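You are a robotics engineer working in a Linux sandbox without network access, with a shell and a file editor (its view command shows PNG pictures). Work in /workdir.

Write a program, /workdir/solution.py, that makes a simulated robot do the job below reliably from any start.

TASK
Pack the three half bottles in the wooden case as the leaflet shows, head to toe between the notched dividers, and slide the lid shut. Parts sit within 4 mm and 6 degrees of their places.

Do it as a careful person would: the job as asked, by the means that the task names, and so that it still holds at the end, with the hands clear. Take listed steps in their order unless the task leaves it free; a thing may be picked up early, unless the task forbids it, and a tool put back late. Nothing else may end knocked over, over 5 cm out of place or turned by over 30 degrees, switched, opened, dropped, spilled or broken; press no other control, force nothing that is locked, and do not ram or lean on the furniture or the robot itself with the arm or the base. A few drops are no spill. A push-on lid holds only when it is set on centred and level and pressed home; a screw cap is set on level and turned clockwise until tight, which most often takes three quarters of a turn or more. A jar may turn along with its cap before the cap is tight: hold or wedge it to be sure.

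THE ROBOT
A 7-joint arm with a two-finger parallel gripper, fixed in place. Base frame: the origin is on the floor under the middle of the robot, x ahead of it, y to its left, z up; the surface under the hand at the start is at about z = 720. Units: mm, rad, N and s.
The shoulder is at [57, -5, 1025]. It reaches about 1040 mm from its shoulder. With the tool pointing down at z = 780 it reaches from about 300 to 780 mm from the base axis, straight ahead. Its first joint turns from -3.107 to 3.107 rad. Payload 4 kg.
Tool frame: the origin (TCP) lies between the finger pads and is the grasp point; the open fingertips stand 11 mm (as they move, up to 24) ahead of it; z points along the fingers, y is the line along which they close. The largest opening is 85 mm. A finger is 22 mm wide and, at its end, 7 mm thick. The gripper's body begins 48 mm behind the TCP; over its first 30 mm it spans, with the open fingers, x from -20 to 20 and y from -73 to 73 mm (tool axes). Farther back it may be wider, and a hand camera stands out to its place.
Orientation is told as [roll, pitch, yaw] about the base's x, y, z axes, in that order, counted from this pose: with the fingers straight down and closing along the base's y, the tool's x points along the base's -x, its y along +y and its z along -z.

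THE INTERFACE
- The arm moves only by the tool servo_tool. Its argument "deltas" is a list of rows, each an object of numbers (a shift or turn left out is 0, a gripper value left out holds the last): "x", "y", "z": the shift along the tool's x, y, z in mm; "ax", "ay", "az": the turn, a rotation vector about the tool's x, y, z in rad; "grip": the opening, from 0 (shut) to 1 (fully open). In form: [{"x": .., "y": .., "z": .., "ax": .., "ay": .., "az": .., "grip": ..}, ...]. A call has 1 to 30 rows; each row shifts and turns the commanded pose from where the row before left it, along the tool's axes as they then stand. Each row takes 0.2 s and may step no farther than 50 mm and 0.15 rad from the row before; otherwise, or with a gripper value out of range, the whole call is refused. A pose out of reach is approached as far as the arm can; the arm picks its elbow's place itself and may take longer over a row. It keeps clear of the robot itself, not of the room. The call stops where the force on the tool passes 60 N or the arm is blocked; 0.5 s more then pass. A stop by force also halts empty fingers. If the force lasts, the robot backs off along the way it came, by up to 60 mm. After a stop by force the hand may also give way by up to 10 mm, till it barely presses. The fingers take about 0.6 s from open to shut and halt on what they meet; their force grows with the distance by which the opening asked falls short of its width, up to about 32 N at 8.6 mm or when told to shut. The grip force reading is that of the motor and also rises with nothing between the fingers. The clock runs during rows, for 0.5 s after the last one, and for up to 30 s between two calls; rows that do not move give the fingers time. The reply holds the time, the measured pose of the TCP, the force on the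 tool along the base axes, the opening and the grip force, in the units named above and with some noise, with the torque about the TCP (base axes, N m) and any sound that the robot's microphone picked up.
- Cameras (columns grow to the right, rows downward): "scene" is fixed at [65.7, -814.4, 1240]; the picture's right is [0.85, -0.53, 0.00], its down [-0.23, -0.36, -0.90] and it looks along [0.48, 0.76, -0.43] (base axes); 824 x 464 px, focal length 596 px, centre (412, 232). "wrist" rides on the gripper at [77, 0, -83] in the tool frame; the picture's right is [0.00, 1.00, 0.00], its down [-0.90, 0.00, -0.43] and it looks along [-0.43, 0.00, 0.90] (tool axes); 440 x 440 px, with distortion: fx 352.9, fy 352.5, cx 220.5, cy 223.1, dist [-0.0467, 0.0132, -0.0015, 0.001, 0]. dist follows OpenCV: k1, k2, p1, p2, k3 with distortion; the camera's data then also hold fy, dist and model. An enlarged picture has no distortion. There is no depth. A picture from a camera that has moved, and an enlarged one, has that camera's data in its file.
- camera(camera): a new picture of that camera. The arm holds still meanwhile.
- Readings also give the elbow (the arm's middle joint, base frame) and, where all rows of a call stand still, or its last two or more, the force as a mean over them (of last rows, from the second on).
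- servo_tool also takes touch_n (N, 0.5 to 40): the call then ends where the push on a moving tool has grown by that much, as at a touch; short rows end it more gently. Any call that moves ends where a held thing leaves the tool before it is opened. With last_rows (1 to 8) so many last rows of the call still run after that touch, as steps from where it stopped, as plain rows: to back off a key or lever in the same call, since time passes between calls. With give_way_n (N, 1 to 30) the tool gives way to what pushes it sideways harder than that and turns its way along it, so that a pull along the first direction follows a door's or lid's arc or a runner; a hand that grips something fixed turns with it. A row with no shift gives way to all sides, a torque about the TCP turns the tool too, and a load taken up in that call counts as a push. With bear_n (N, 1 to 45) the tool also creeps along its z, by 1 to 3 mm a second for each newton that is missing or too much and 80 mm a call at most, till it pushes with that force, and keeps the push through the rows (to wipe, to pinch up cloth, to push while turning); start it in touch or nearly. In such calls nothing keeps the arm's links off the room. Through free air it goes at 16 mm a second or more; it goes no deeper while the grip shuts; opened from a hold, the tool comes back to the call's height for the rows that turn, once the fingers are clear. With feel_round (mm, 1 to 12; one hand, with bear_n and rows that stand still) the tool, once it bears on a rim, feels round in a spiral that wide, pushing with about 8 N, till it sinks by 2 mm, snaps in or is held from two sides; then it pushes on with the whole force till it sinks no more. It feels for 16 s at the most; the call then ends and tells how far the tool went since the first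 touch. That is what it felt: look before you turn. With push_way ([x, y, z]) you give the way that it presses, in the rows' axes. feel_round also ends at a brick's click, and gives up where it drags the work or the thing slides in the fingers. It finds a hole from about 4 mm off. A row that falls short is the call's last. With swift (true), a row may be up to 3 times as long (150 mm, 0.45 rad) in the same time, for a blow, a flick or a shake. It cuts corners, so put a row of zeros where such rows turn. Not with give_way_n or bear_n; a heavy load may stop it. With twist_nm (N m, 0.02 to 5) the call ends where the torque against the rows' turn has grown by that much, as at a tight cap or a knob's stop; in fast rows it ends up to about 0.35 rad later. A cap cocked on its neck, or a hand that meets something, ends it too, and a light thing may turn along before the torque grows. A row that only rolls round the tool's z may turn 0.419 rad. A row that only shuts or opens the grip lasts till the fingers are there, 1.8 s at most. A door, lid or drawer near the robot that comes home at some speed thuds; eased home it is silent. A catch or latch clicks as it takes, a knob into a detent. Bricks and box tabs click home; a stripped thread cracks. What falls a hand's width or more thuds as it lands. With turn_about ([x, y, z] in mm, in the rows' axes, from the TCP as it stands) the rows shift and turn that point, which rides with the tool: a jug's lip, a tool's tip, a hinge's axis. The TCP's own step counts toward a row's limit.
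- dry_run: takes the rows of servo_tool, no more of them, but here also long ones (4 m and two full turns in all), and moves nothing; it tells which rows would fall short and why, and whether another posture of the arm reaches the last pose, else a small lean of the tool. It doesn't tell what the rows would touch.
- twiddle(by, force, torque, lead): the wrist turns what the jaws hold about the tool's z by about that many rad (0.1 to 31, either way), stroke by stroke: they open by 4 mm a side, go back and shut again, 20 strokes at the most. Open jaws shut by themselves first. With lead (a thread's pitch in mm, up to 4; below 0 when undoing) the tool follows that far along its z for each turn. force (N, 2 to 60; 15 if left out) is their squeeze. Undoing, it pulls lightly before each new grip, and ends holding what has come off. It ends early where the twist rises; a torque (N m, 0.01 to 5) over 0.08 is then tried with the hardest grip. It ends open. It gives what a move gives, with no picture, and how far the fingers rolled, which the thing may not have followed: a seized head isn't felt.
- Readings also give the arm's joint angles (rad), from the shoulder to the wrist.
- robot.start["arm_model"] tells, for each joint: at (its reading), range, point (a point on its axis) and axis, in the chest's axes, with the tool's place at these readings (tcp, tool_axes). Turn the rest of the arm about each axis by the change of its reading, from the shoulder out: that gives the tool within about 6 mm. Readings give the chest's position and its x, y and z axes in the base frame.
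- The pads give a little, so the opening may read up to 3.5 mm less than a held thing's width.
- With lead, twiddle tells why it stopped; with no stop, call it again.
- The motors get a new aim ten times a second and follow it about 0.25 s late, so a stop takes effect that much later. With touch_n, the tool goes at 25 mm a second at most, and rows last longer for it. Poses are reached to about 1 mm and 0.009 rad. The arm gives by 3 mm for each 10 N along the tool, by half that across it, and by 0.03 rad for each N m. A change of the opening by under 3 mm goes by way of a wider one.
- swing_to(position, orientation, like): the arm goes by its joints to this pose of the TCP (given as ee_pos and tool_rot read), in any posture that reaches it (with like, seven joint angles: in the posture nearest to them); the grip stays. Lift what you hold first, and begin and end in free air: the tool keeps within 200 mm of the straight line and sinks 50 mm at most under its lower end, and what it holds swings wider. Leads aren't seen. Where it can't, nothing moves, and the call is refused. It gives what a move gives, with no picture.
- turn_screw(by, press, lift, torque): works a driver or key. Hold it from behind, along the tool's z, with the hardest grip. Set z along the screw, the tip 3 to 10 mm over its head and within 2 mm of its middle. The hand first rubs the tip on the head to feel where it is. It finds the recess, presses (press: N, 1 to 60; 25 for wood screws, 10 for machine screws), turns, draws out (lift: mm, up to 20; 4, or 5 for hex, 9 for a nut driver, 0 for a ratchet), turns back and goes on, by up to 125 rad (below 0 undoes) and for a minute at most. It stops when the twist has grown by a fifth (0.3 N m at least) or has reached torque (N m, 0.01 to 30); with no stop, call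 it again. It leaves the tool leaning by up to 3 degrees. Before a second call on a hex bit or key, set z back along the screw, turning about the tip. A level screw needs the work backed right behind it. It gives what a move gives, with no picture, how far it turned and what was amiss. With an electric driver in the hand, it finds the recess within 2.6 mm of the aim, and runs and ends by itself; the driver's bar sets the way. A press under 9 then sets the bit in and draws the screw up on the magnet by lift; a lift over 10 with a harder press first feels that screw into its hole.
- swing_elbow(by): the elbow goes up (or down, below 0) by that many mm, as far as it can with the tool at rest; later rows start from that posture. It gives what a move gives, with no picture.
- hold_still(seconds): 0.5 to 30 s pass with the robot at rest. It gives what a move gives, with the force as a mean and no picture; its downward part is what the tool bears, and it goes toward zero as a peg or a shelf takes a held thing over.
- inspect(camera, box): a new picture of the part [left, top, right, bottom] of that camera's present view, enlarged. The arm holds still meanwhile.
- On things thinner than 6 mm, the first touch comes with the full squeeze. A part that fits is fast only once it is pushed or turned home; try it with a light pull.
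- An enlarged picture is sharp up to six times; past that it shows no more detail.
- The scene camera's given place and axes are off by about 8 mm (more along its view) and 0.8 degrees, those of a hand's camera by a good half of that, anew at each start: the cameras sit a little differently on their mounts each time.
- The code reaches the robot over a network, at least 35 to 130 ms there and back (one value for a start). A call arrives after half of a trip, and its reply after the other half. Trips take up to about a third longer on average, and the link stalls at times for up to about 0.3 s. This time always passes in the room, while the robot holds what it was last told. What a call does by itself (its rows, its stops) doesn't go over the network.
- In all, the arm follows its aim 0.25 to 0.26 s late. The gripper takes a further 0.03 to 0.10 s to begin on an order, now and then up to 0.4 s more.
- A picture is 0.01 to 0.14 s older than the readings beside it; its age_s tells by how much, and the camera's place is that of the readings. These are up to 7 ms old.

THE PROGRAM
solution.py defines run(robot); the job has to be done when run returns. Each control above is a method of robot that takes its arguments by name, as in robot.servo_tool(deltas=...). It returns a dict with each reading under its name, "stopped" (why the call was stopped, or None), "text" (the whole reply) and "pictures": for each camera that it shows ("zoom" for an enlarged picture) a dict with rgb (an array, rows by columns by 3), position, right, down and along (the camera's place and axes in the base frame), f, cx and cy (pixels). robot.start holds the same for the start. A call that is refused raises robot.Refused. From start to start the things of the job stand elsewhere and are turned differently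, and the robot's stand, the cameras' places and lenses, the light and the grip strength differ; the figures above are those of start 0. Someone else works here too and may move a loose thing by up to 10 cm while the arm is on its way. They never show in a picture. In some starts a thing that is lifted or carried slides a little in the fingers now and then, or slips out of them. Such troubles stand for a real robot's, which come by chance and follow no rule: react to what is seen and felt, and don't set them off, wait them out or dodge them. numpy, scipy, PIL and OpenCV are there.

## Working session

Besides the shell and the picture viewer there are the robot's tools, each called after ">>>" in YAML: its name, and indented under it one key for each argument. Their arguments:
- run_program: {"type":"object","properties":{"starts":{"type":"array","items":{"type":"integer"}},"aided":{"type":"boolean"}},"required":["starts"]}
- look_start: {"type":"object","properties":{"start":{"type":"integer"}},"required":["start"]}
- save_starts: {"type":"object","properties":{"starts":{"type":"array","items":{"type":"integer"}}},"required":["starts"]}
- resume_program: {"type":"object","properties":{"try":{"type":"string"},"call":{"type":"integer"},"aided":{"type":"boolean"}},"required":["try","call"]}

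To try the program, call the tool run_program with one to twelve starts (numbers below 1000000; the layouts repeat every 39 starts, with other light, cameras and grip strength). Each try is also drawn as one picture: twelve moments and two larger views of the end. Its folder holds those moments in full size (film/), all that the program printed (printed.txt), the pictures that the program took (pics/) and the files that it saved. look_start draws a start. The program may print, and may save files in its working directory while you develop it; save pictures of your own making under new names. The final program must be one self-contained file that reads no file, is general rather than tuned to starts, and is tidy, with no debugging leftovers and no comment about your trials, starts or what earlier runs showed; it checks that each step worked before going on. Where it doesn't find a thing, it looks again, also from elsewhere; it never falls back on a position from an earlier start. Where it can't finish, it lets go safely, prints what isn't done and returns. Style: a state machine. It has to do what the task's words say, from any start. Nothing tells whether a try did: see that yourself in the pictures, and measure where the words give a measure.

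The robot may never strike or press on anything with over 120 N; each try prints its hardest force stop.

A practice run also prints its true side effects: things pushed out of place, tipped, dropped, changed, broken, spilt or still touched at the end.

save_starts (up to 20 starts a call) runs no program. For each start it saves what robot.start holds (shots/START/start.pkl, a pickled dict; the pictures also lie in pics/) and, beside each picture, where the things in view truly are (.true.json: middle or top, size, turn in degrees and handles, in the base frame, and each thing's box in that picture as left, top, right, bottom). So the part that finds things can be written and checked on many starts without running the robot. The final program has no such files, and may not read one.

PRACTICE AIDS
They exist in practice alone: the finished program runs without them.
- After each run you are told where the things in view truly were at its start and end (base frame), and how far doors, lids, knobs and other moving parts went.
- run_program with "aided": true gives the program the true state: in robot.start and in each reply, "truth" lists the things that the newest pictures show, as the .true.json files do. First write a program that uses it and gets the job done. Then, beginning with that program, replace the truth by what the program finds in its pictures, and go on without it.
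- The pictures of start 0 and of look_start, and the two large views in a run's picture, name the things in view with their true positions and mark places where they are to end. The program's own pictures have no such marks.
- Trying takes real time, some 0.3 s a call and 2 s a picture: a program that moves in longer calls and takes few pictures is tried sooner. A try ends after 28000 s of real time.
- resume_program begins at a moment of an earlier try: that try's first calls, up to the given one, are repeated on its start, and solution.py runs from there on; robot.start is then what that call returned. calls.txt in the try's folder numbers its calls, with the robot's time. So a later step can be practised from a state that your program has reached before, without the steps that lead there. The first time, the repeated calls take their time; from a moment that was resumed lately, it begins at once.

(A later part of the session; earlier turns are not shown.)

```bash
cd /workdir && cat src/c_vision.py src/d_parts.py
```

```text
# ---------------------------------------------------------------- pictures

class Shot:
    """A picture of the wrist camera, with the camera's place as the robot tells it."""

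    def __init__(self, picture):
        self.rgb = picture["rgb"].astype(np.float32)
        self.told = pose(picture["position"])
        axes = np.c_[picture["right"], picture["down"], picture["along"]]
        self.told[:3, :3] = Rotation.from_matrix(axes).as_matrix()
        self.tool = self.told @ inverse(CAMERA_ON_TOOL)
        self.focal = np.array([picture["f"], picture.get("fy", picture["f"])])
        self.centre = np.array([picture["cx"], picture["cy"]]) - 0.5
        self.dist = picture.get("dist", np.zeros(5))
        self.layers = {}

    def project(self, local):
        """The pixels of points given in the camera's frame."""
        depth = np.maximum(local[..., 2], 1.0)
        x, y = np.clip(local[..., 0] / depth, -2, 2), np.clip(local[..., 1] / depth, -2, 2)
        k1, k2, p1, p2, k3 = self.dist
        r2 = x * x + y * y
        gain = 1 + r2 * (k1 + r2 * (k2 + r2 * k3))
        u = x * gain + 2 * p1 * x * y + p2 * (r2 + 2 * x * x)
        v = y * gain + p1 * (r2 + 2 * y * y) + 2 * p2 * x * y
        return np.stack([u, v], -1) * self.focal + self.centre

    def inside(self, pixels, margin=3):
        height, width = self.rgb.shape[:2]
        u, v = pixels[..., 0], pixels[..., 1]
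        return (u > margin) & (v > margin) & (u < width - 1 - margin) & (v < height - 1 - margin)

    def layer(self, name):
        """The picture as one value for each pixel that is high on a kind of surface, or as colour."""
        if name not in self.layers:
            root = 16 * np.sqrt(cv2.GaussianBlur(self.rgb, (0, 0), 0.6) + 4)
            red, green, blue = root[..., 0], root[..., 1], root[..., 2]
            if name == "pale":
                image = (0.6 * red + 0.7 * green - 0.3 * blue)[..., None]
            elif name == "dark":
                image = np.dstack([1.8 * red - 0.9 * green - 0.7 * blue, 0.4 * (red + green + blue)])
            else:
                image = np.dstack([(red + green + blue) / 3, red - green, 0.5 * (red + green) - blue])
            self.layers[name] = image
        return self.layers[name]


def sample(image, pixels):
    """An image's channels at pixels of any shape."""
    where = [pixels[..., 1], pixels[..., 0]]
    return np.stack([ndimage.map_coordinates(image[..., k], where, order=1, mode="nearest")
                     for k in range(image.shape[2])], -1)


def behind_boxes(eye, points, boxes):
    """Which points the boxes (pairs of corners) hide from the eye."""
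    hidden = np.zeros(points.shape[:-1], bool)
    ray = points - eye
    ray = np.where(np.abs(ray) < 1e-6, 1e-6, ray)
    end = 1 - 1.0 / np.linalg.norm(ray, axis=-1)
    for low, high in boxes:
        first, second = (np.asarray(low) - eye) / ray, (np.asarray(high) - eye) / ray
        enter, leave = np.minimum(first, second).max(-1), np.maximum(first, second).min(-1)
        hidden |= (enter < leave) & (enter < end) & (leave > 0)
    return hidden


def finger_boxes(opening):
    """Boxes in the tool's frame that enclose the fingers and their links."""
    half, tip = opening / 2, tip_reach(opening)
    boxes = []
    for low, high in (((-13, half - 2, tip - 40), (13, half + 14, tip + 2)),
                      ((-21, half - 3, -90), (21, half + 35, tip - 36))):
        boxes += [(low, high), ((low[0], -high[1], low[2]), (high[0], -low[1], high[2]))]
    return boxes


# ---------------------------------------------------------------- what the parts look like

def edge(start, end, inward, spacing=5.0):
    """Points along a straight edge: rows of place, direction and the way onto its lit face."""
    start, end = np.array(start, float), np.array(end, float)
    count = max(1, round(norm(end - start) / spacing))
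    places = start + np.outer((np.arange(count) + 0.5) / count, end - start)
    direction = (end - start) / norm(end - start)
    return np.c_[places, np.tile(direction, (count, 1)), np.tile(inward, (count, 1))]


def shrunk(low, high, by=0.3):
    return np.array(low, float) + by, np.array(high, float) - by


class Shape:
    """A part's sharp edges, and the boxes by which it hides things."""

    layer = "pale"
    symmetry = 1
    plane = 0.0

    def __init__(self, edges, boxes, solids=None):
        self.points, self.boxes, self.solids = np.vstack(edges), boxes, solids or boxes

    def distance(self, points):
        """How far the nearest of the points keeps from the part."""
        return min(np.linalg.norm(points - np.clip(points, low, high), axis=1).min() for low, high in self.solids)

    def edges(self, eye):
        return self.points[~behind_boxes(eye, self.points[:, :3], self.boxes)]

    def outline(self):
        """The edges that lie in the plane in which the part is searched for."""
        return self.points[np.abs(self.points[:, 2] - self.plane) < 1.0]


class CaseShape(Shape):
    plane = CASE_RIM

    def __init__(self):
        a, b, top, low = CASE_HALF_X, CASE_HALF_Y, CASE_RIM, GROOVE_LOW
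        inner_a, inner_b = a - WALL, b - WALL
        edges = [edge((-a, -b, top), (-a, b, top), X),
                 edge((-inner_a, 3 - inner_b, top), (-inner_a, inner_b - 3, top), -X),
                 edge((a, 3 - inner_b, low), (a, inner_b - 3, low), -X),
                 edge((inner_a, 3 - inner_b, low), (inner_a, inner_b - 3, low), X)]
        boxes = [shrunk((-a, -b, 0), (-inner_a, b, top)), shrunk((inner_a, -b, 0), (a, b, low))]
        solids = [*boxes, ((-a, -b, 0), (a, b, CASE_FLOOR)), ((-a, -b, 0), (a, -inner_b, top)),
                  ((-a, inner_b, 0), (a, b, top))]
        for s in (-1, 1):
            edges.append(edge((2 - a, s * b, top), (a - 2, s * b, top), -s * Y))
            edges.append(edge((a, s * (SLOT_BACK + 1), top), (a, s * (b - 1), top), -X, 2.0))
            for start, end in ((3 - inner_a, -SLOT_X - 8), (8 - SLOT_X, SLOT_X - 8), (SLOT_X + 8, inner_a)):
                edges.append(edge((start, s * inner_b, top), (end, s * inner_b, top), s * Y))
            for slot in (-SLOT_X, SLOT_X):
                edges.append(edge((slot - 3, s * SLOT_BACK, top), (slot + 3, s * SLOT_BACK, top), s * Y, 2.0))
            boxes.append(shrunk((-a, min(s * b, s * SLOT_BACK), 0), (a, max(s * b, s * SLOT_BACK), top)))
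        super().__init__(edges, boxes, solids)


def arc(centre, radius, first, second, angles, inward):
    """Points on a circle in the plane of two directions, as rows like those of an edge."""
    cos, sin = np.cos(angles)[:, None], np.sin(angles)[:, None]
    return np.c_[centre + radius * (cos * first + sin * second), cos * second - sin * first,
                 np.tile(inward, (len(angles), 1))]


class DividerShape(Shape):
    """A standing divider: dark ones have two wide notches, pale ones have one."""

    symmetry = 2
    plane = DIVIDER_HALF_HEIGHT

    def __init__(self, layer, notches_up):
        self.layer, self.notches_up = layer, notches_up
        outer, middle = (BODY_NOTCH, NECK_NOTCH) if layer == "dark" else (NECK_NOTCH, BODY_NOTCH)
        self.notches = [(-NOTCH_PITCH, outer), (0.0, middle), (NOTCH_PITCH, outer)]
        self.land = (middle + NOTCH_PITCH - outer) / 2
        end, half, top = DIVIDER_HALF_LENGTH - 1.0, DIVIDER_HALF_THICK, DIVIDER_HALF_HEIGHT
        stops = [-end, *(x + s * r for x, r in self.notches for s in (-1, 1) if notches_up), end]
        edges = []
        for start, stop in zip(stops[::2], stops[1::2]):
            edges += [edge((start + 2, s * half, top), (stop - 2, s * half, top), -s * Y, 4.0) for s in (-1, 1)]
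            edges += [edge((x, -2.5, top), (x, 2.5, top), s * X, 1.0) for x, s in ((start, 1), (stop, -1))]
        if notches_up:
            edges += [arc(np.array([x, s * half, top]), r, -Z, X, np.linspace(-0.9, 0.9, round(r / 2.5)), -s * Y)
                      for x, r in self.notches for s in (-1, 1)]
        super().__init__(edges, [shrunk((-end, -half, -top), (end, half, -11.5 if notches_up else top))],
                         [((-end, -half, -top), (end, half, top))])


class LidShape(Shape):
    plane = LID_THICK

    def __init__(self):
        a, b, top = LID_HALF_X, LID_HALF_Y, LID_THICK
        inner, half = a - BATTEN_WIDTH, BATTEN_HALF_LENGTH
        edges = [edge((-a, 6 - b, top), (-a, b - 6, top), X),
                 edge((a, 2 - half, BATTEN_TOP), (a, half - 2, BATTEN_TOP), -X),
                 edge((inner, 2 - half, BATTEN_TOP), (inner, half - 2, BATTEN_TOP), X)]
        for s in (-1, 1):
            edges.append(edge((10 - a, s * b, top), (inner - 5, s * b, top), -s * Y))
            edges.append(edge((inner + 2, s * half, BATTEN_TOP), (a - 2, s * half, BATTEN_TOP), -s * Y, 3.0))
        super().__init__(edges, [shrunk((-a, -b, 0), (a, b, top)), shrunk((inner, -half, 0), (a, half, BATTEN_TOP))])

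    def outline(self):
        rows = self.points[self.points[:, 6] <= 0]
        return np.vstack([rows, self.points[self.points[:, 0] == -LID_HALF_X]])


class BottleShape(Shape):
    """A lying bottle: its silhouette, and the rims of its label and its capsule."""

    layer = "colour"
    PROFILE = np.array([(-113, 30), (26, 30), (33, 28.8), (40, 26.2), (46, 22.5), (52, 18), (57, 15.3),
                        (64, 14.3), (117, 14.6)])
    LABEL, CAPSULE = (-70.8, 9.0), (65.0, 119.5)

    def __init__(self):
        self.boxes = [((-120, -25, -25), (35, 25, 25)), ((35, -13, -13), (120, 13, 13))]

    def distance(self, points):
        x, radial = points[:, :1], np.hypot(points[:, 1:2], points[:, 2:])
        stations = np.linspace(-BOTTLE_HALF_LENGTH, BOTTLE_HALF_LENGTH, 81)
        return np.hypot(x - stations, np.maximum(radial - np.interp(stations, *self.PROFILE.T), 0)).min()

    def edges(self, eye):
        distance = math.hypot(eye[1], eye[2])
        toward = np.array([0, eye[1], eye[2]]) / distance
        across = np.cross(X, toward)
        x = np.r_[np.arange(-112, 28, 5.0), np.arange(30, 64, 5.0), np.arange(68, 117, 2.5)]
        radius = np.interp(x, *self.PROFILE.T)
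        slope = (np.interp(x + 2, *self.PROFILE.T) - np.interp(x - 2, *self.PROFILE.T)) / 4
        cos = np.clip((radius + slope * (eye[0] - x)) / distance, -0.9, 0.9)[:, None]
        rows = []
        for s in (-1, 1):
            outward = cos * toward + s * np.sqrt(1 - cos ** 2) * across
            rows.append(np.c_[x[:, None] * X + radius[:, None] * outward, X + slope[:, None] * outward, -outward])
        for x, radius, count in [*((x, BOTTLE_RADIUS, 16) for x in self.LABEL), (self.CAPSULE[0], 14.4, 10)]:
            rows.append(arc(x * X, radius, toward, across, np.linspace(-0.9, 0.9, count), X))
        tip_side = toward if eye[0] < BOTTLE_HALF_LENGTH else -toward
        rows.append(arc(self.CAPSULE[1] * X, 13.7, tip_side, across, np.linspace(-0.8, 0.8, 8), X))
        return np.vstack(rows)

    def outline(self):
        return self.edges(np.array([0, 0, 1e4]))


# ---------------------------------------------------------------- finding and fitting

LEVEL = (0, 1, 5)
UPRIGHT = (0, 1, 2, 5)
FREE = (0, 1, 2, 3, 4, 5)


class Fit:
    """A part's pose, how many of its edge points are in view, and the share of them that bears the pose out.

    The weakest share counts only the edges that hold the pose in its least supported direction.
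    """

    def __init__(self, place, seen, share=0.0, weakest=0.0):
        self.pose, self.seen, self.share, self.weakest = place, seen, share, weakest

    @property
    def merit(self):
        return math.sqrt(self.seen) * (0.7 * self.share + 0.3 * self.weakest - 0.5)


class Vision:
    """Finds the parts in wrist pictures, and learns how the camera really sits on the hand."""

    def __init__(self):
        self.mount = np.eye(4)

    def camera(self, shot):
        return shot.told @ self.mount

    def pixels(self, shot, points):
        return shot.project(carried(inverse(self.camera(shot)), points))

    def in_view(self, shot, points, others=()):
        """Which points are in the picture and hidden neither by the fingers nor by other parts."""
        eye = self.camera(shot)[:3, 3]
        clear = shot.inside(self.pixels(shot, points))
        for boxes, place in [(finger_boxes(shot.opening), shot.tool), *others]:
            back = inverse(place)
            clear &= ~behind_boxes(carried(back, eye), carried(back, points), boxes)
        return clear

    def match_edges(self, shot, shape, place, reach, others=()):
        """For each edge point in view: the nearest fitting edge in the picture, within reach (mm)."""
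        eye = carried(inverse(place), self.camera(shot)[:3, 3])
        rows = shape.edges(eye)
        rows = rows[self.in_view(shot, carried(place, rows[:, :3]), others)]
        if not len(rows):
            return rows[:, :3], np.zeros((0, 2)), np.zeros((0, 2)), np.zeros(0), np.zeros(0)
        at, ahead, within = (self.pixels(shot, carried(place, rows[:, :3] + offset))
                             for offset in (0, 0.5 * rows[:, 3:6], 0.5 * rows[:, 6:9]))
        along = (ahead - at) / np.maximum(np.linalg.norm(ahead - at, axis=1, keepdims=True), 1e-9)
        normal = along[:, ::-1] * (1, -1)
        normal *= np.where(((within - at) * normal).sum(1) < 0, -1, 1)[:, None]
        scale = shot.focal[0] / np.linalg.norm(rows[:, :3] - eye, axis=1)
        radius = np.maximum(reach * scale, 2.0)
        steps = np.arange(-math.ceil(radius.max()) - 2, math.ceil(radius.max()) + 2.1, 0.5)
        grid = (at[:, None, None] + steps[None, :, None, None] * normal[:, None, None]
                + np.array([-1.2, 0, 1.2])[None, None, :, None] * along[:, None, None])
        profile = sample(shot.layer(shape.layer), grid).mean(2)
        slope = 2 * ndimage.gaussian_filter1d(profile, 1.4, axis=1, order=1, mode="nearest")
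        rise = np.linalg.norm(slope if shape.layer == "colour" else np.maximum(slope, 0), axis=2)
        peak = (rise >= np.roll(rise, 1, 1)) & (rise > np.roll(rise, -1, 1)) & (np.abs(steps) <= radius[:, None])
        merit = np.where(peak, np.minimum(rise, 12) * np.exp(-(steps / radius[:, None]) ** 2), 0)
        best = np.clip(merit.argmax(1), 1, len(steps) - 2)
        each = np.arange(len(rows))
        before, strength, after = (rise[each, best + k] for k in (-1, 0, 1))
        offset = steps[best] + 0.25 * (before - after) / np.minimum(before - 2 * strength + after, -1e-6)
        found = (merit.max(1) > 0) & (strength > 1.5)
        weight = np.where(found, np.clip(strength / 6, 0, 1), 0)
        return rows[:, :3], at + np.where(found, offset, 0)[:, None] * normal, normal, weight, scale

    def fit(self, shots, shape, place, freedom=LEVEL, reaches=(6, 3, 1.5, 1), others=(), calibrate=False):
        """Move a part's pose, and if asked the camera's mount, until its edges lie on the pictures'."""
        freedom = list(freedom)
        size = np.array([1, 1, 1, 0.005, 0.005, 0.005])
        misses = weights = np.zeros(0)
        for reach in reaches:
            matches = [self.match_edges(shot, shape, place, reach, others) for shot in shots]
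            weights = np.concatenate([match[3] for match in matches])
            if np.count_nonzero(weights) < 12:
                return Fit(place, len(weights))
            scales = np.concatenate([match[4] for match in matches])

            def changed(step):
                move = np.zeros(6)
                move[freedom] = step[:len(freedom)]
                move *= size
                remount = step[len(freedom):-1] * size if calibrate else np.zeros(6)
                return place @ pose(move[:3], move[3:]), self.mount @ pose(remount[:3], remount[3:])

            def miss(step):
                moved, mount = changed(step)
                return step[-1] + np.concatenate([
                    ((shot.project(carried(inverse(shot.told @ mount) @ moved, points)) - found) * normal).sum(1)
                    for shot, (points, found, normal, _, _) in zip(shots, matches)])

            step = np.zeros(len(freedom) + 6 * calibrate + 1)
            start = miss(step)
            slopes = np.stack([(miss(1e-3 * unit) - start) / 1e-3 for unit in np.eye(len(step))], 1)
            damping = np.diag(np.r_[np.full(len(step) - 1, 0.01), 20.0])
            for tolerance in np.geomspace(1.0, 0.25, 8):
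                misses = start + slopes @ step
                trust = weights / (1 + (misses / np.maximum(tolerance * reach * scales, 0.4)) ** 2) ** 2
                step = -np.linalg.solve(slopes.T @ (trust[:, None] * slopes) + damping, slopes.T @ (trust * start))
            misses = miss(step)
            place, self.mount = changed(step)
        good = (weights > 0) & (np.abs(misses) < np.maximum(0.7 * scales, 0.9))
        holds = slopes[:, [k for k, axis in enumerate(freedom) if axis < 2]] ** 2
        return Fit(place, len(good), good.mean(), min(good @ holds / (holds.sum(0) + 1), default=1.0))

    def search(self, shots, shape, height, count, cell=2.5):
        """Level poses, at a height, at which the pictures look most like the shape; best first."""
        eyes = np.array([self.camera(shot)[:2, 3] for shot in shots])
        low, high = eyes.min(0) - 420, eyes.max(0) + 420
        columns, rows = (fft.next_fast_len(int(n)) for n in (high - low) / cell)
        x, y = np.meshgrid(low[0] + cell * np.arange(columns), low[1] + cell * np.arange(rows))
        ground = np.dstack([x, y, np.full_like(x, height + shape.plane)])
        signed = shape.layer != "colour"
        field, cover = np.zeros(x.shape, np.complex64), np.zeros(x.shape, np.float32)
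        for shot in shots:
            flat = sample(shot.layer(shape.layer), self.pixels(shot, ground))
            slope = (ndimage.gaussian_filter(flat, (0.8, 0.8, 0), order=(0, 1, 0))
                     + 1j * ndimage.gaussian_filter(flat, (0.8, 0.8, 0), order=(1, 0, 0)))
            slope = slope[..., 0] if signed else (slope ** 2).sum(2)
            weight = ndimage.binary_erosion(self.in_view(shot, ground), iterations=2)
            field += weight * slope / (np.abs(slope) + (4 if signed else 12))
            cover += weight
        spectrum = fft.fft2(ndimage.gaussian_filter(field / np.maximum(cover, 1), 0.6))
        outline = shape.outline()
        places = outline[:, 0] + 1j * outline[:, 1]
        normals = 1j * (outline[:, 3] + 1j * outline[:, 4])
        normals *= np.sign(normals.real * outline[:, 6] + normals.imag * outline[:, 7]) / np.abs(normals)
        peaks = []
        for yaw in np.arange(0, 2 * math.pi / shape.symmetry, math.radians(2.5)):
            turn = np.exp(1j * yaw)
            cells = np.round(places * turn / cell)
            template = np.zeros(x.shape, np.complex64)
            np.add.at(template, (cells.imag.astype(int), cells.real.astype(int)),
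                      (normals * turn) ** (1 if signed else 2) / len(places))
            score = np.ascontiguousarray(fft.ifft2(spectrum * np.conj(fft.fft2(template))).real)
            tops = (score >= cv2.dilate(score, np.ones((9, 9), np.uint8))) & (score > max(0.1, 0.5 * score.max()))
            peaks += [(score[r, c], x[r, c], y[r, c], yaw) for r, c in np.argwhere(tops)]
        chosen = []
        for _, px, py, yaw in sorted(peaks, reverse=True):
            if all(math.hypot(px - qx, py - qy) > 12 or abs(wrapped(shape.symmetry * (yaw - other))) > 0.4
                   for qx, qy, other in chosen):
                chosen.append((px, py, yaw))
                if len(chosen) == count:
                    break
        return [pose((px, py, height), yaw * Z) for px, py, yaw in chosen]

    def colour(self, shots, place, points):
        """The median colour at points of a part; None where too few of them are in view."""
        points = carried(place, points)
        colours = np.vstack([sample(shot.rgb, self.pixels(shot, points[self.in_view(shot, points)])) for shot in shots])
        return np.median(colours, axis=0) + 1 if len(colours) >= 8 else None


# ---------------------------------------------------------------- the parts, and how to hold them

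class Part:
    """A thing to pack, with its seat in the case's frame. Its pose is where it was last seen, or None.

    Each kind of part offers grasps (the tool's pose in the part's frame) and, for each grasp, rests (how the part
    may be let go, in the frame of its destination), both with a cost.
    """

    view = (300.0, 0.4)

    def __init__(self, name, shape, seat):
        self.name, self.shape, self.seat = name, shape, seat
        self.pose = None
        self.packed = False
        self.setbacks = 0

    def has_colour(self, vision, shots, place):
        """Whether what has this part's shape at a pose has its colour too."""
        return True


class Divider(Part):
    width, opening, release = 8.0, 24.0, 13.0
    rest_height = TABLE_Z + 25.0
    in_hand = (0, 1, 2, 4, 5)
    least_share = 0.7
    view = (300.0, 0.0)
    GRIP_DEPTH = 13.0

    def __init__(self, wood, lower):
        height = CASE_FLOOR + DIVIDER_HALF_HEIGHT * (1 if lower else 3)
        super().__init__(f"{'lower' if lower else 'upper'} {wood} divider", DividerShape(wood, lower),
                         pose((-SLOT_X if wood == "dark" else SLOT_X, 0, height), math.pi / 2 * Z))
        self.wood, self.lower = wood, lower

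    def has_colour(self, vision, shots, place):
        colour = vision.colour(shots, place, self.shape.outline()[:, :3] * (1, 0.3, 1))
        return colour is not None and (colour[1] < 0.66 * colour[0]) == (self.wood == "dark")

    def grasps(self):
        """On a land between two notches, pitched so that the camera sees the divider's end."""
        for spin, pitch in itertools.product((0, math.pi), (0.25, 0.35)):
            tips = (self.shape.land, 0, DIVIDER_HALF_HEIGHT - self.GRIP_DEPTH)
            yield turned(Z, spin) @ backed(tool_pose(tips, math.pi, -pitch * Y), tip_reach(self.width)), pitch

    def rests(self, grasp, parking):
        """Near the floor the hand is too wide for the end wall, so a lower divider slides the last bit by itself."""
        return [(pose((0, 0, height), spin * Z), height / 5) for spin in (0, math.pi) for height in range(0, 16, 2)]


class Bottle(Part):
    width, opening, release = 60.0, 69.0, 65.0
    rest_height = TABLE_Z + 43.0
    in_hand = (0, 1, 2, 4, 5)
    least_share = 0.55
    BALANCE, GRIP_DEPTH, WALL_LEAN = -20.0, 10.0, 0.38

    def __init__(self, wine, side):
        super().__init__(f"{wine} bottle", BottleShape(),
                         pose((0, side * NOTCH_PITCH, 43.5), (0 if side else math.pi) * Z))
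        self.wine, self.side = wine, side
        self.roll = 0.0

    def has_colour(self, vision, shots, place):
        capsule = np.vstack([arc(x * X, NECK_RADIUS, Z, Y, np.linspace(-0.7, 0.7, 5), X)[:, :3]
                             for x in np.linspace(72, 114, 8)])
        colour = vision.colour(shots, place, capsule)
        if colour is None:
            return False
        red, green, blue = colour
        if green < 0.45 * red and blue < 0.45 * red:
            return self.wine == "red"
        return self.wine == "white" if blue < 0.45 * green else self.wine == "rose" and blue > max(0.75 * red, 70)

    def grasp(self, heading, lean, pitch, offset):
        tool = pose((self.BALANCE + offset, 0, 0), lean * X) @ tool_pose((0, 0, 0), heading, pitch * Y)
        return backed(tool, tip_reach(self.width) - self.GRIP_DEPTH)

    def grasps(self):
        leans = np.arange(-5, 6) * self.WALL_LEAN / 4
        for heading, lean, pitch, offset in itertools.product((0, math.pi), leans, np.arange(-3, 4) * 0.1, (0, -34)):
            yield self.grasp(heading, lean, pitch, offset), 1.5 * abs(pitch) + abs(offset) / 30

    def rests(self, grasp, parking):
        """Next to a wall the hand has to lean toward the middle of the case. The label should end on top."""
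        held = math.atan2(grasp[1, 2], -grasp[2, 2])
        leans = np.arange(-3, 4) * self.WALL_LEAN / 4 if parking else [self.WALL_LEAN * self.side]
        return [(turned(X, lean - held), (1 if parking else 2) * abs(self.roll + lean - held)) for lean in leans]


class Lid(Part):
    width, opening, release = BATTEN_WIDTH, 36.0, 30.0
    rest_height = TABLE_Z + 26.0
    in_hand = (0, 5)
    least_share = 0.7
    view = (370.0, 0.4)

    def __init__(self):
        super().__init__("lid", LidShape(), pose((WALL - CASE_HALF_X + LID_HALF_X, 0, GROOVE_LOW)))

    def grasps(self):
        for heading, lean in itertools.product((-math.pi / 2, math.pi / 2), np.arange(-7, 8) * 0.15):
            tips = (LID_HALF_X - BATTEN_WIDTH / 2, 0, LID_THICK + 1.5 + 11 * abs(math.sin(lean)))
            yield backed(tool_pose(tips, heading, lean * X), tip_reach(self.width)), abs(lean)

    def rests(self, grasp, parking):
        return [(np.eye(4), 0)]


def clearance(tool, opening, obstacles):
    """How far the hand keeps from the table and from obstacles (pairs of shape and pose) on its way to a pose."""
    points = hand_points(opening)
    points = np.vstack([carried(backed(tool, back), points) for back in (0, 6, 14, 25, 40)])
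    return min([points[:, 2].min() - TABLE_Z,
                *(shape.distance(carried(inverse(place), points)) for shape, place in obstacles)])
```

```bash
cd /workdir && cat src/e_machine.py
```

```text
# ---------------------------------------------------------------- the job

class State(enum.Enum):
    SURVEY = enum.auto()
    CHOOSE = enum.auto()
    FIND = enum.auto()
    SEARCH = enum.auto()
    PICK = enum.auto()
    CARRY = enum.auto()
    SET_DIVIDER = enum.auto()
    LEVEL_DIVIDER = enum.auto()
    PRESS_HOME = enum.auto()
    SET_BOTTLE = enum.auto()
    SLIDE_LID = enum.auto()
    PUT_BACK = enum.auto()
    CHECK = enum.auto()
    RECOVER = enum.auto()
    DONE = enum.auto()


class Packer:
    """The state machine: each state is a method that returns the next state."""

    LIFT = 110.0
    TRAVEL_Z = TABLE_Z + 160.0

    def __init__(self, robot):
        self.arm, self.vision = Arm(robot), Vision()
        self.case_shape, self.case = CaseShape(), None
        self.rose, self.red, self.white = Bottle("rose", 1), Bottle("red", -1), Bottle("white", 0)
        self.lid = Lid()
        # The leaflet's order; the middle bottle goes in last, as the hand needs its room for the outer ones.
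        self.parts = [Divider("dark", True), Divider("pale", True), self.rose, self.red, self.white,
                      Divider("dark", False), Divider("pale", False), self.lid]
        self.free_cradle = None
        self.part = self.parking = self.grasp = self.rest = self.hold = self.origin = None

    def run(self):
        state = State.SURVEY
        state = _resume(self) or state  #DBG
        while state is not State.DONE:
            _mark(self, state)  #DBG
            try:
                state = getattr(self, state.name.lower())()
            except Setback as setback:
                print(f"{state.name.lower()}, {self.part.name if self.part else 'case'}: {setback}")
                _p('!!', setback)  #DBG
                if self.part is None:
                    return
                self.part.setbacks += 1
                state = State.RECOVER

    # ------------------------------------------------------------ looking

    def travel(self, goal, **pace):
        """Go to a pose, passing above everything on the table."""
        start = self.arm.pose
        over = [shifted(end, (self.TRAVEL_Z - end[2, 3]) * Z) for end in (start, goal) if end[2, 3] < self.TRAVEL_Z - 15]
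        self.arm.move(*over, goal, **pace)

    def viewpoint(self, target, distance, tilt, heading=-math.pi):
        """The tool's pose to see a point from, or None; it tilts outward or inward as far as the reach asks."""
        outward = np.cross(target - self.arm.kinematics.shoulder, Z)
        for extra in sorted(np.arange(-6, 16) * 0.05, key=abs):
            tool = tool_pose((0, 0, 0), heading, extra * outward / norm(outward) - tilt * Y)
            tool = shifted(tool, target - carried(tool @ CAMERA_ON_TOOL, distance * np.array([0, -0.13, 1])))
            if self.arm.kinematics.margin(tool) > 0.1:
                return tool
        return None

    def look(self, *views):
        """Pictures from those of the views that are within reach."""
        shots = []
        for tool in (self.viewpoint(*view) for view in views):
            if tool is not None:
                self.travel(tool)
                shots.append(self.arm.shot())
        if not shots:
            raise Setback("no view of the place is within reach")
        return shots

    def look_round(self, target):
        return self.look((target, 330, 0.15, -1.5 * math.pi), (target, 330, 0.45), (target, 330, 0.15, -0.5 * math.pi))

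    def look_over_table(self):
        return self.look(*((np.array([610, y, TABLE_Z + 40]), 480, 0.35) for y in (-270, 50, 370)))

    def others(self, part):
        """The shapes and poses of everything known but a part."""
        things = [(other.shape, other.pose) for other in self.parts if other is not part and other.pose is not None]
        return things if part is None else [(self.case_shape, self.case), *things]

    def fit(self, shots, part, place, freedom, reaches):
        """Fit a part, or the case for None, minding what the other things hide."""
        fit = self.vision.fit(shots, part.shape if part else self.case_shape, place, freedom, reaches,
                              [(shape.boxes, other) for shape, other in self.others(part)])
        _p('    fit', part.name if part else 'case', _sh(fit.pose), 'share %.2f/%d wk %.2f' % (fit.share, fit.seen, fit.weakest), 'd', _d(place, fit.pose))  #DBG
        return fit

    def set_case(self, place):
        self.case = place
        for part in self.parts:
            if part.packed:
                part.pose = place @ part.seat

    def refit_case(self, shots, freedom=LEVEL):
        fit = self.fit(shots, None, self.case, freedom, (8, 4, 2, 1))
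        if fit.share < 0.6:
            raise Setback("the case is not where it was")
        self.set_case(fit.pose)

    def identify(self, shots, part, places):
        """The best fit of a part that starts from any of the places, or None."""
        fits = [self.fit(shots, part, place, LEVEL, (8, 4, 2, 1)) for place in places]
        fits = [fit for fit in fits if fit.share >= part.least_share and fit.weakest > 0.3 and fit.seen > 40
                and part.has_colour(self.vision, shots, fit.pose)]
        return max(fits, key=lambda fit: fit.merit, default=None)

    # ------------------------------------------------------------ planning

    def destination(self):
        return self.free_cradle if self.parking else self.case @ self.part.seat

    def put(self):
        """The tool's pose at which the held part is let go."""
        return self.destination() @ self.rest @ inverse(self.hold)

    def plan(self):
        """The grasp and the rest with the fewest drawbacks among those that the arm reaches and that touch nothing."""
        part, margin, destination = self.part, self.arm.kinematics.margin, self.destination()
        ways = []
        for grasp, grasp_cost in part.grasps():
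            pick = part.pose @ grasp
            at_pick = min(margin(pick), margin(shifted(pick, self.LIFT * Z)))
            for rest, rest_cost in part.rests(grasp, self.parking) if at_pick > 0 else ():
                put = destination @ rest @ grasp
                before = shifted(put, 275 * destination[:3, 0] + 40 * Z if part is self.lid else self.LIFT * Z)
                least = min(at_pick, margin(put), margin(before))
                if least > 0:
                    ways.append((grasp_cost + rest_cost + 2 * max(0, 0.3 - least), grasp, rest))
        obstacles = self.others(part)
        for _, grasp, rest in sorted(ways, key=lambda way: way[0]):
            if (clearance(part.pose @ grasp, part.opening, obstacles) > 2
                    and clearance(destination @ rest @ grasp, part.release, obstacles) > 1.5):
                _p('    plan', round(_, 2), grasp[:3, 3].round(1), 'z', (part.pose @ grasp)[:3, 2].round(2), (destination @ rest @ grasp)[:3, 2].round(2), 'rest', rest[2, 3])  #DBG
                return grasp, rest
        raise Setback("there is no room to grip it")

    # ------------------------------------------------------------ gripping

    def take(self):
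        """Shut the fingers on the part; the pads centre it and square it."""
        self.arm.clasp(self.part.width)
        miss = inverse(self.arm.pose) @ self.part.pose @ self.grasp
        self.hold = pose(miss[:3, 3] * (1, 0, 1), turn_of(miss) * Y) @ inverse(self.grasp)
        self.arm.shot()  #DBG

    def let_go(self):
        arm = self.arm
        self.part.pose = arm.pose @ self.hold
        self.hold = None
        arm.grip(self.part.release)
        arm.feel(backed(arm.pose, 25), 15, 5.0)
        arm.move(backed(arm.pose, 70))

    def sight_divider(self):
        """Measure in one picture where the held divider's end is and where the case is."""
        part, shot = self.part, self.arm.shot()
        fit = self.fit([shot], part, shot.tool @ self.hold, (0, 1), (4, 2, 1, 0.7))
        if fit.share > 0.6 and fit.weakest > 0.5:
            self.hold = inverse(shot.tool) @ fit.pose
        part.pose = shot.tool @ self.hold
        self.refit_case([shot], (0, 1))

    # ------------------------------------------------------------ states

    def survey(self):
        """Look over the table, find the case, and learn the camera's mount from views all round it."""
        overview = self.look_over_table()
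        found = max((self.fit(overview, None, place, UPRIGHT, (10, 6, 3, 2, 1))
                     for place in self.vision.search(overview, self.case_shape, TABLE_Z, 3)), key=lambda fit: fit.merit)
        middle = carried(found.pose, CASE_RIM * Z)
        shots = overview + self.look((middle, 330, 0.15, -1.5 * math.pi), (middle + 70 * Y, 380, 0.3), (middle, 310, 0.7),
                                     (middle - 70 * Y, 380, 0.3), (middle, 330, 0.15, -0.5 * math.pi))
        trials = []
        for quarter in range(4):
            vision = Vision()
            trials.append((vision.fit(shots, self.case_shape, found.pose @ turned(Z, quarter * math.pi / 2), UPRIGHT,
                                      (10, 7, 4, 3, 2, 1.5, 1, 1), calibrate=True), vision))
            _p('    calibrated', _sh(trials[-1][0].pose), trials[-1][0].share, vision.mount[:3, 3].round(2), turn_of(vision.mount).round(4))  #DBG
        fit, self.vision = max(trials, key=lambda trial: trial[0].merit)
        self.set_case(fit.pose)
        for part in self.parts:
            fit = self.identify(overview, part, self.vision.search(overview, part.shape, part.rest_height, 6))
            part.pose = fit and fit.pose
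        return State.CHOOSE

    def choose(self):
        self.part = next((part for part in self.parts if not part.packed), None)
        self.parking = (self.part is self.red and self.red.pose is not None and self.white.pose is not None
                        and apart(self.red.pose, self.white.pose)[0] < 110)
        if self.parking:
            self.part = self.white
        return State.FIND if self.part else State.DONE

    def find(self):
        part = self.part
        if part.pose is None:
            return State.SEARCH
        shots = self.look((part.pose[:3, 3], *part.view))
        fit = (self.identify(shots, part, [part.pose])
               or self.identify(shots, part, self.vision.search(shots, part.shape, part.rest_height, 4)))
        if fit is None:
            return State.SEARCH
        part.pose = fit.pose
        return State.PICK

    def search(self):
        print('SEARCH', self.part.name)
        if self.part.pose is not None:
            self.look_round(self.part.pose[:3, 3] * (1, 1, 0) + (TABLE_Z + 40) * Z)
        self.look_over_table()
        self.part.packed = True
        return State.CHOOSE

    def pick(self):
        arm, part = self.arm, self.part
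        self.grasp, self.rest = self.plan()
        self.travel(shifted(part.pose @ self.grasp, self.LIFT * Z))
        arm.grip(part.opening)
        fit = self.fit([arm.shot()], part, part.pose, LEVEL, (3, 1.5, 1))
        if fit.share < 0.5 or apart(fit.pose, part.pose)[0] > 3:
            raise Setback("it has moved")
        part.pose = self.origin = between(part.pose, fit.pose, 0.6)
        tool = part.pose @ self.grasp
        arm.move(backed(tool, 45), backed(tool, 18), step=25)
        arm.settle(backed(tool, 18), slack=0.9)
        if arm.feel(tool, 4) and apart(arm.pose, tool)[0] > 3:
            raise Setback("the fingers met something")
        arm.settle(tool, slack=1.2)
        self.take()
        if part is self.rose and self.free_cradle is None:
            self.free_cradle = part.pose
        return State.CARRY

    def carry(self):
        arm, part = self.arm, self.part
        start = arm.pose
        arm.move(shifted(start, 25 * Z), step=6)
        arm.move(shifted(start, self.LIFT * Z), step=25)
        arm.shot()  #DBG
        if part is self.lid:
            return State.SLIDE_LID
        arm.move(shifted(self.put(), self.LIFT * Z), step=30, turn=0.12)
        return State.SET_DIVIDER if isinstance(part, Divider) else State.SET_BOTTLE

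    def set_divider(self):
        """Line the divider up over its slots and lower it, giving way to the sides."""
        arm, part = self.arm, self.part
        drop = CASE_RIM + 3 - (part.seat @ self.rest)[2, 3] + DIVIDER_HALF_HEIGHT
        self.sight_divider()
        arm.move(shifted(self.put(), (drop + 5) * Z), step=8)
        self.sight_divider()
        tool = self.put()
        entry = shifted(tool, drop * Z)
        arm.settle(entry, carried(self.hold, -DIVIDER_HALF_HEIGHT * Z))
        touched = arm.feel(shifted(arm.pose, -11 * Z), 4, 1.0, 1.5)
        if abs(arm.load()[1] @ arm.pose[:3, 1]) > 0.14 or touched and arm.pose[2, 3] > entry[2, 3] - 6:
            raise Setback("it missed the slots")
        # A rub at the end far from the fingers would pivot the divider and jam it, so it keeps to the near end.
        near = (tool @ self.hold)[:3, 0] * np.sign(self.hold[0, 0])
        for depth in (16, 34, drop):
            if arm.feel(shifted(entry, 0.7 * near - depth * Z), 4, 2.0, 1.5) and apart(arm.pose, tool)[0] > 12:
                raise Setback("it stuck in the slots")
        arm.shot()  #DBG
        self.let_go()
        return State.CHECK if part.lower else State.PRESS_HOME

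    def level_divider(self):
        """Stand the held divider on the case's end wall and grip it anew, which undoes any slide in the fingers."""
        arm, part = self.arm, self.part
        stand = (self.case @ pose((WALL / 2 - CASE_HALF_X, 0, CASE_RIM + DIVIDER_HALF_HEIGHT))
                 @ turned(Z, math.pi / 2 + yaw_of(self.rest)))
        tool = stand @ inverse(self.hold)
        arm.feel(shifted(arm.pose, (tool[2, 3] + 30 - arm.pose[2, 3]) * Z), 20, 4.0, 1.5)
        arm.move(shifted(tool, 30 * Z), step=20)
        if not arm.feel(shifted(tool, -10 * Z), 8, 2.0):
            raise Setback("the case's wall is not there")
        arm.grip(part.width + 4)
        arm.settle(tool)
        part.pose = stand
        self.take()
        arm.move(shifted(tool, 15 * Z), shifted(self.put(), self.LIFT * Z), step=15)
        return State.SET_DIVIDER

    def press_home(self):
        """Press an upper divider down near each end with the shut fingers, since the lid has to pass over it."""
        arm, seat = self.arm, self.destination()
        arm.grip(0)
        heading = yaw_of(seat) + math.pi * round((heading_of(arm.pose) - yaw_of(seat)) / math.pi)
        for along in (-75, 75):
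            top = carried(seat, (along, 0, DIVIDER_HALF_HEIGHT))
            tools = [backed(tool_pose(top + 11 * abs(math.sin(pitch)) * Z, heading, pitch * seat[:3, 1]), tip_reach(0))
                     for pitch in (0, -0.2, 0.2)]
            tool = max(tools, key=lambda tool: min(arm.kinematics.margin(tool), 0.2))
            arm.move(shifted(tool, 30 * Z), shifted(tool, 14 * Z), step=20)
            touched = arm.feel(shifted(tool, -5 * Z), 8, 1.0)
            height = arm.pose[2, 3] - tool[2, 3]
            _p('    pressed', touched, round(height, 1))  #DBG
            arm.move(shifted(tool, 30 * Z), step=20)
        return State.CHECK

    def set_bottle(self):
        arm, part, tool = self.arm, self.part, self.put()
        arm.shot()  #DBG
        arm.move(shifted(tool, 90 * Z), step=10)
        arm.settle(shifted(tool, 90 * Z), self.hold[:3, 3], 0.9)
        if arm.feel(shifted(tool, 12 * Z), 5, 4.0) and arm.pose[2, 3] > tool[2, 3] + 20:
            raise Setback("it met something on the way down")
        arm.settle(shifted(tool, 12 * Z), self.hold[:3, 3])
        arm.shot()  #DBG
        if not arm.feel(shifted(tool, -6 * Z), 5, 1.0):
            raise Setback("nothing bears it")
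        _p('    at', _d(self.destination() @ self.rest, arm.pose @ self.hold))  #DBG
        self.let_go()
        part.roll += turn_of(self.rest)[0]
        return State.CHECK

    def slide_lid(self):
        """Feel for the grooves from above, as the lid's nose hangs low by an unknown amount, then push it home."""
        arm = self.arm

        def at(depth, height):
            """The tool's pose for the lid's nose to be so far inside the mouth and so high over the grooves' floor."""
            return self.case @ pose((CASE_HALF_X + LID_HALF_X - depth, 0, GROOVE_LOW + height)) @ inverse(self.hold)

        nose = carried(self.hold, -LID_HALF_X * X)
        arm.move(at(-12, 50), step=25, turn=0.1)
        if arm.feel(at(-12, 11), 3, 4.0):
            raise Setback("it met something in front of the case")
        for height in np.arange(11, -3, -1.5):
            arm.settle(at(-4, height), nose)
            if not arm.feel(at(14, height), 2.5, 1.0):
                break
            arm.feel(at(-4, height), 20)
        else:
            raise Setback("it does not enter the grooves")
        _p('    entered at', height)  #DBG
        arm.feel(at(30, 0.7), 4, 1.0, 2.0)
        home = 2 * CASE_HALF_X - WALL
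        for depth in (80, 160, home - 10, home + 5):
            if arm.feel(at(depth, 0.7), 5, 4.0 if depth < home else 1.0, 1.5):
                break
        _p('    at', _d(self.destination(), arm.pose @ self.hold))  #DBG
        self.let_go()
        return State.CHECK

    def put_back(self):
        """Set the held part down where it was taken from, to grip it anew."""
        arm = self.arm
        tool = self.origin @ inverse(self.hold)
        arm.feel(shifted(arm.pose, (tool[2, 3] + self.LIFT - arm.pose[2, 3]) * Z), 20, 5.0)
        arm.move(shifted(tool, self.LIFT * Z), step=30, turn=0.12)
        arm.move(shifted(tool, 40 * Z), step=15)
        arm.feel(shifted(tool, -5 * Z), 8, 2.0)
        self.let_go()
        return State.FIND

    def check(self):
        part = self.part
        self.arm.grip(85)
        if self.parking:
            part.pose = self.free_cradle
            return State.CHOOSE
        shots = self.look((carried(self.case, (CASE_RIM - 20) * Z), 320, 0.35))
        self.refit_case(shots)
        self.fit(shots, part, self.destination(), (0,) if part is self.lid else (0, 1, 2, 4, 5), (4, 2, 1, 1))
        part.packed = True
        self.set_case(self.case)
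        return State.CHOOSE

    def recover(self):
        arm, part = self.arm, self.part
        arm.shot()  #DBG
        if part.setbacks > 3:
            return State.DONE
        if arm.held_width:
            return State.LEVEL_DIVIDER if isinstance(part, Divider) else State.PUT_BACK
        if self.hold is not None:
            part.pose, self.hold = arm.pose @ self.hold, None
            arm.feel(backed(arm.pose, 70), 15, 5.0)
            arm.grip(85)
            return State.SEARCH
        arm.grip(max(arm.opening, part.release))
        arm.feel(backed(arm.pose, 70), 15, 5.0)
        arm.grip(85)
        return State.FIND


def run(robot):
    robot = _Log(robot)  #DBG
    Packer(robot).run()
```

```bash
cd /workdir && cat dev/log.py dev/mk.sh dev/dl.sh dev/lib.py dev/pv.py dev/e5.py dev/slips.py dev/slides.py; ls runs | tail -30; du -sh runs; df -h /workdir | tail -1
```

```text
# ---- development log
import pickle as _pk, atexit as _ax, os as _os, time as _tm
class _Log:
    def __init__(s, robot):
        s._r = robot; s.start = robot.start; s.Refused = robot.Refused; s.calls = []; s.tag = ''; s.n = 0
        if _RESUME:
            s.first = _pk.load(open('/workdir/runs/%s/first.pkl' % _RESUME[0], 'rb')); s.now = robot.start; s.start = s.first; s.n = _RESUME[1]
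        _pk.dump(dict(s.start), open('first.pkl', 'wb'))
        s.f = open('calls.pkl', 'wb')
    def __getattr__(s, n):
        f = getattr(s._r, n)
        def g(**k):
            r = f(**k); s.n += 1
            rec = {a: b for a, b in r.items() if a != 'pictures'}
            rec['pics'] = {c: {a: b for a, b in p.items()} for c, p in r.get('pictures', {}).items()}
            if rec['pics']: _p('      picture, call', s.n)
            _pk.dump((n, s.tag, k, rec, s.n), s.f); s.f.flush()
            return r
        return g
    def save(s): pass
def _sh(T): return '%s yaw %.2f tilt %s' % (T[:3,3].round(1), math.degrees(yaw_of(T)), np.degrees(T[2,:2]).round(1))
def _d(A, B):
    D = inverse(A) @ B
    return '%s %s' % (D[:3,3].round(1), np.degrees(turn_of(D)).round(1))
_DBG = open('dbg.txt', 'w', buffering=1)
def _p(*a): print(*a, file=_DBG)
def _st(arm, tag=''):
    r = arm.reply
    _p(tag, arm.robot.n, 't', r['time'], arm.pose[:3,3].round(1), r['tool_rot'], 'F', r['wrist_force'], 'T', r['torque'], 'w', r['width'], r['grip_force'], 'q', np.round(r['joint angles'],1), (r['stopped'] or '')[:70])
_T0 = _tm.time()
def _mark(m, state):
    r = m.arm.robot; r.tag = state.name + ' ' + (m.part.name if m.part else '')
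    _p('==', state.name, m.part.name if m.part else '', 'call', r.n, 't', m.arm.reply['time'], 'real %.0f cpu %.0f' % (_tm.time() - _T0, _tm.process_time()))
    def flat(o):
        return {k: (('part', m.parts.index(v)) if isinstance(v, Part) else v) for k, v in o.__dict__.items() if k not in ('arm', 'vision', 'parts', 'case_shape', 'shape', 'overview') and not isinstance(v, (Shot, list, enum.Enum))}
    _os.makedirs('states', exist_ok=True)
    _pk.dump((state.name, flat(m), [{k: v for k, v in flat(p).items() if k != 'seat'} for p in m.parts], m.vision.mount), open('states/%d.pkl' % r.n, 'wb'))
def _resume(m):
    if not _RESUME: return None
    name, d, ps, m.vision.mount = _pk.load(open('/workdir/runs/%s/states/%d.pkl' % _RESUME[:2], 'rb'))
    for k, v in d.items(): setattr(m, k, m.parts[v[1]] if isinstance(v, tuple) and v and isinstance(v[0], str) and v[0] == 'part' else v)
    for p, e in zip(m.parts, ps): p.__dict__.update(e)
    m.arm.reply = m.arm.robot.now
    if 'width' not in m.arm.reply: m.arm.send([{}])
    return State[name]
np.set_printoptions(suppress=True, linewidth=200)
def _zoom(m, point, half=110):
    p = m.arm.robot.start['pictures']['scene']; d = np.asarray(point) - p['position']
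    u, v = (p['f'] * (d @ p[a]) / (d @ p['along']) + p[c] for a, c in (('right', 'cx'), ('down', 'cy')))
    m.arm.robot.inspect(camera='scene', box=[int(max(0, u - half)), int(max(0, v - half * 0.56)), int(min(824, u + half)), int(min(464, v + half * 0.56))])
#!/bin/bash
# mk.sh [try call] [extra.py]
cd /workdir
R=None; if [ -n "$2" ]; then R="('$1', $2)"; X=$3; else X=$1; fi
(cat src/*.py dev/log.py; echo "_RESUME = $R"; [ -n "$X" ] && cat $X) > solution.py; python3 -m py_compile solution.py
#!/bin/bash
# dl.sh run : compact debug log
d=/workdir/runs/$1; [ -d $d ] || d=$(ls -d /workdir/runs/$1* | tail -1)
sed -n '/== CHOOSE\|== FIND\|== PICK\|== CARRY\|== SET\|== SLIDE\|== CHECK/,$p' $d/dbg.txt | sed -e 's/ q \[[^]]*\]//' -e 's/^ *//' -e 's/stopped in row \([0-9]*\): the force.*/TOUCH \1/' -e 's/  */ /g' -e 's/tilt \[0\. 0\.\] //' | grep -v "^picture\|== CHOOSE" | cut -c1-170
import glob,pickle,sys
for _f in sorted(glob.glob('/workdir/src/*.py')):
    exec(compile(open(_f).read(),_f,'exec'))
def load(f):
    d=pickle.load(open(f,'rb'));s=Shot(d['pic']);s.opening=d.get('width',85.0);return s
def draw(v,shot,shape,place,sc=2,im=None,others=(),reach=1.0):
    if im is None: im=cv2.resize(shot.rgb.astype(np.uint8)[:,:,::-1],None,fx=sc,fy=sc,interpolation=cv2.INTER_CUBIC)
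    pts,found,n,w,_=v.match_edges(shot,shape,place,reach,others)
    at=v.pixels(shot,carried(place,pts))
    for a,f,k in zip(at,found,w):
        ok=k>0 and norm(a-f)<1
        cv2.circle(im,tuple(int(round(t*8)) for t in (a+0.5)*sc-0.5),8,(0,255,0) if ok else (255,0,255),-1,cv2.LINE_AA,3)
    return im
def tile(ims,cols,f='/tmp/a.png'):
    ims=list(ims)+[np.zeros_like(ims[0])]*(-len(ims)%cols)
    cv2.imwrite(f,np.vstack([np.hstack(ims[i:i+cols]) for i in range(0,len(ims),cols)]))
def show(T): return '%s yaw %.2f tilt %s'%(T[:3,3].round(2),math.degrees(yaw_of(T)),np.degrees(T[2,:2]).round(2))
np.set_printoptions(suppress=True,linewidth=170)
def runlog(d):
    start,calls=pickle.load(open(d+'/log.pkl','rb'));out=[];w=start['width'];truth={}
    for n,tag,k,rec in calls:
        w=rec.get('width',w)
        for t in rec.get('truth') or []: truth.setdefault((t['name'],t['tilt']),t)
        for c,p in rec['pics'].items():
            if k.get('camera')=='wrist':
                s=Shot(p);s.opening=w;s.tag=tag;s.pic=p;s.truth=rec.get('truth');out.append(s)
    return start,calls,out,truth
def ortho(v,s,T,ru,rv,res,grid=10):
    a=np.arange(ru[0],ru[1],res);b=np.arange(rv[0],rv[1],res)
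    A,B=np.meshgrid(a,b);uv=v.pixels(s,carried(T,np.dstack([A,B,0*A]))).astype(np.float32)
    im=cv2.remap(s.rgb.astype(np.uint8),uv[...,0],uv[...,1],cv2.INTER_CUBIC)[:,:,::-1].copy()
    for t in np.arange(np.ceil(ru[0]/grid)*grid,ru[1],grid):
        k=int(round((t-ru[0])/res));im[::6,min(k,len(a)-1)]=(255,255,0);cv2.putText(im,'%g'%t,(k+2,12),0,0.35,(0,255,0))
    for t in np.arange(np.ceil(rv[0]/grid)*grid,rv[1],grid):
        k=int(round((t-rv[0])/res));im[min(k,len(b)-1),::6]=(255,255,0);cv2.putText(im,'%g'%t,(2,k-2),0,0.35,(0,255,0))
    return im
def calls_of(d):
    out=[]
    with open(sorted(glob.glob('/workdir/runs/%s*'%d))[0]+'/calls.pkl','rb') as f:
        while True:
            try: out.append(pickle.load(f))
            except EOFError: return out
def shots_of(d):
    out={};w=85.0
    for n,tag,k,rec,i in calls_of(d):
        w=rec.get('width',w)
        for c,p in rec['pics'].items():
            s=Shot(p);s.opening=w;s.tag=tag;s.truth=rec.get('truth');out[i]=s
    return out
def state_of(d,i):
    return pickle.load(open(sorted(glob.glob('/workdir/runs/%s*'%d))[0]+'/states/%d.pkl'%i,'rb'))
def bgr(s,sc=1.0): return cv2.resize(s.rgb.astype(np.uint8)[:,:,::-1],None,fx=sc,fy=sc,interpolation=cv2.INTER_CUBIC)
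exec(open('/workdir/dev/lib.py').read())
S=shots_of(sys.argv[1]);sc=float(sys.argv[2]);ids=[int(a) for a in sys.argv[3:]]
ims=[cv2.resize(bgr(S[i]),(int(440*sc),int(440*sc)),interpolation=cv2.INTER_CUBIC) for i in ids]
for im,i in zip(ims,ids): cv2.putText(im,str(i),(4,16),0,0.6,(0,255,0),2)
tile(ims,min(len(ims),max(1,int(1800/440/sc))))
def _choose(self):
    self.part = None if self.lid.packed else self.lid
    return State.FIND if self.part else State.DONE
Packer.choose = _choose
exec(open('/workdir/dev/lib.py').read())
for run in sys.argv[1:]:
    C=calls_of(run);held=None
    for n,tag,k,rec,i in C:
        if 'width' not in rec or n!='servo_tool': continue
        g=k['deltas'][0].get('grip')
        if g==0 and rec['width']>4: held=(rec['time'],np.array(rec['ee_pos']),rec['width'],rec['grip_force'],tag);path=0;last=held[1];lt=rec['time'];continue
        if g is not None and held: 
            if len(sys.argv)<3: print(run,held[4],'held %.0f s, path %.0f'%(rec['time']-held[0],path),'force',held[3])
            held=None
        if held:
            p=np.array(rec['ee_pos']);path+=norm(p-last)
            if rec['width']<held[2]-5:
                print(run,i,tag,'SLIP after %.1f s'%(rec['time']-held[0]),'from',held[1],'call from',last,'to',p,'path %.0f'%path,'force',held[3],'rows',len(k['deltas']),rec['stopped'] and rec['stopped'][:50]);held=None
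            last=p
exec(open('/workdir/dev/lib.py').read())
for run in sys.argv[1:]:
    C=calls_of(run);ref=None;held=False;out=[]
    for n,tag,k,rec,i in C:
        if n=='servo_tool':
            g=k['deltas'][0].get('grip')
            if g is not None: held=(g==0 and rec['width']>4);ref=None;t0=rec['time'];w0=rec['width']
            w=rec['width'];t=rec['time']
        elif held and 'wrist' in rec['pics'] and rec.get('truth'):
            s=Shot(rec['pics']['wrist']);key={'divider':'divider','bottle':tag.split()[1],'lid':'lid'}[tag.split()[-1]]
            T=[x for x in rec['truth'] if key in x['name']]
            if not T: continue
            if ref is None: x=min(T,key=lambda x:norm(np.array(x['centre'])-s.tool[:3,3]));ref=carried(inverse(s.tool),x['centre']);last=ref;tl=x['tilt'];continue
            x=min(T,key=lambda x:norm(carried(inverse(s.tool),x['centre'])-ref));p=carried(inverse(s.tool),x['centre'])
            if norm(p-last)>2.0: out.append('%d %s t+%.0f %s tilt %s->%s w %.1f'%(i,tag,t-t0,(p-ref).round(1),tl,x['tilt'],w));last=p
    print(run,len(C));[print('    ',o) for o in out]
006_start26
007_start0
008_start15
009_start15
010_start15
011_start15
012_start15
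013_start15
014_start12
014_start15
014_start2
014_start26
015_start12
015_start15
015_start2
015_start26
016_start0
016_start15
017_start39
017_start40
017_start41
017_start42
017_start44
017_start47
017_start49
017_start51
017_start58
017_start59
017_start65
017_start68
1.2G	runs
/dev/vda        252G  2.7G   79G   4% /
```

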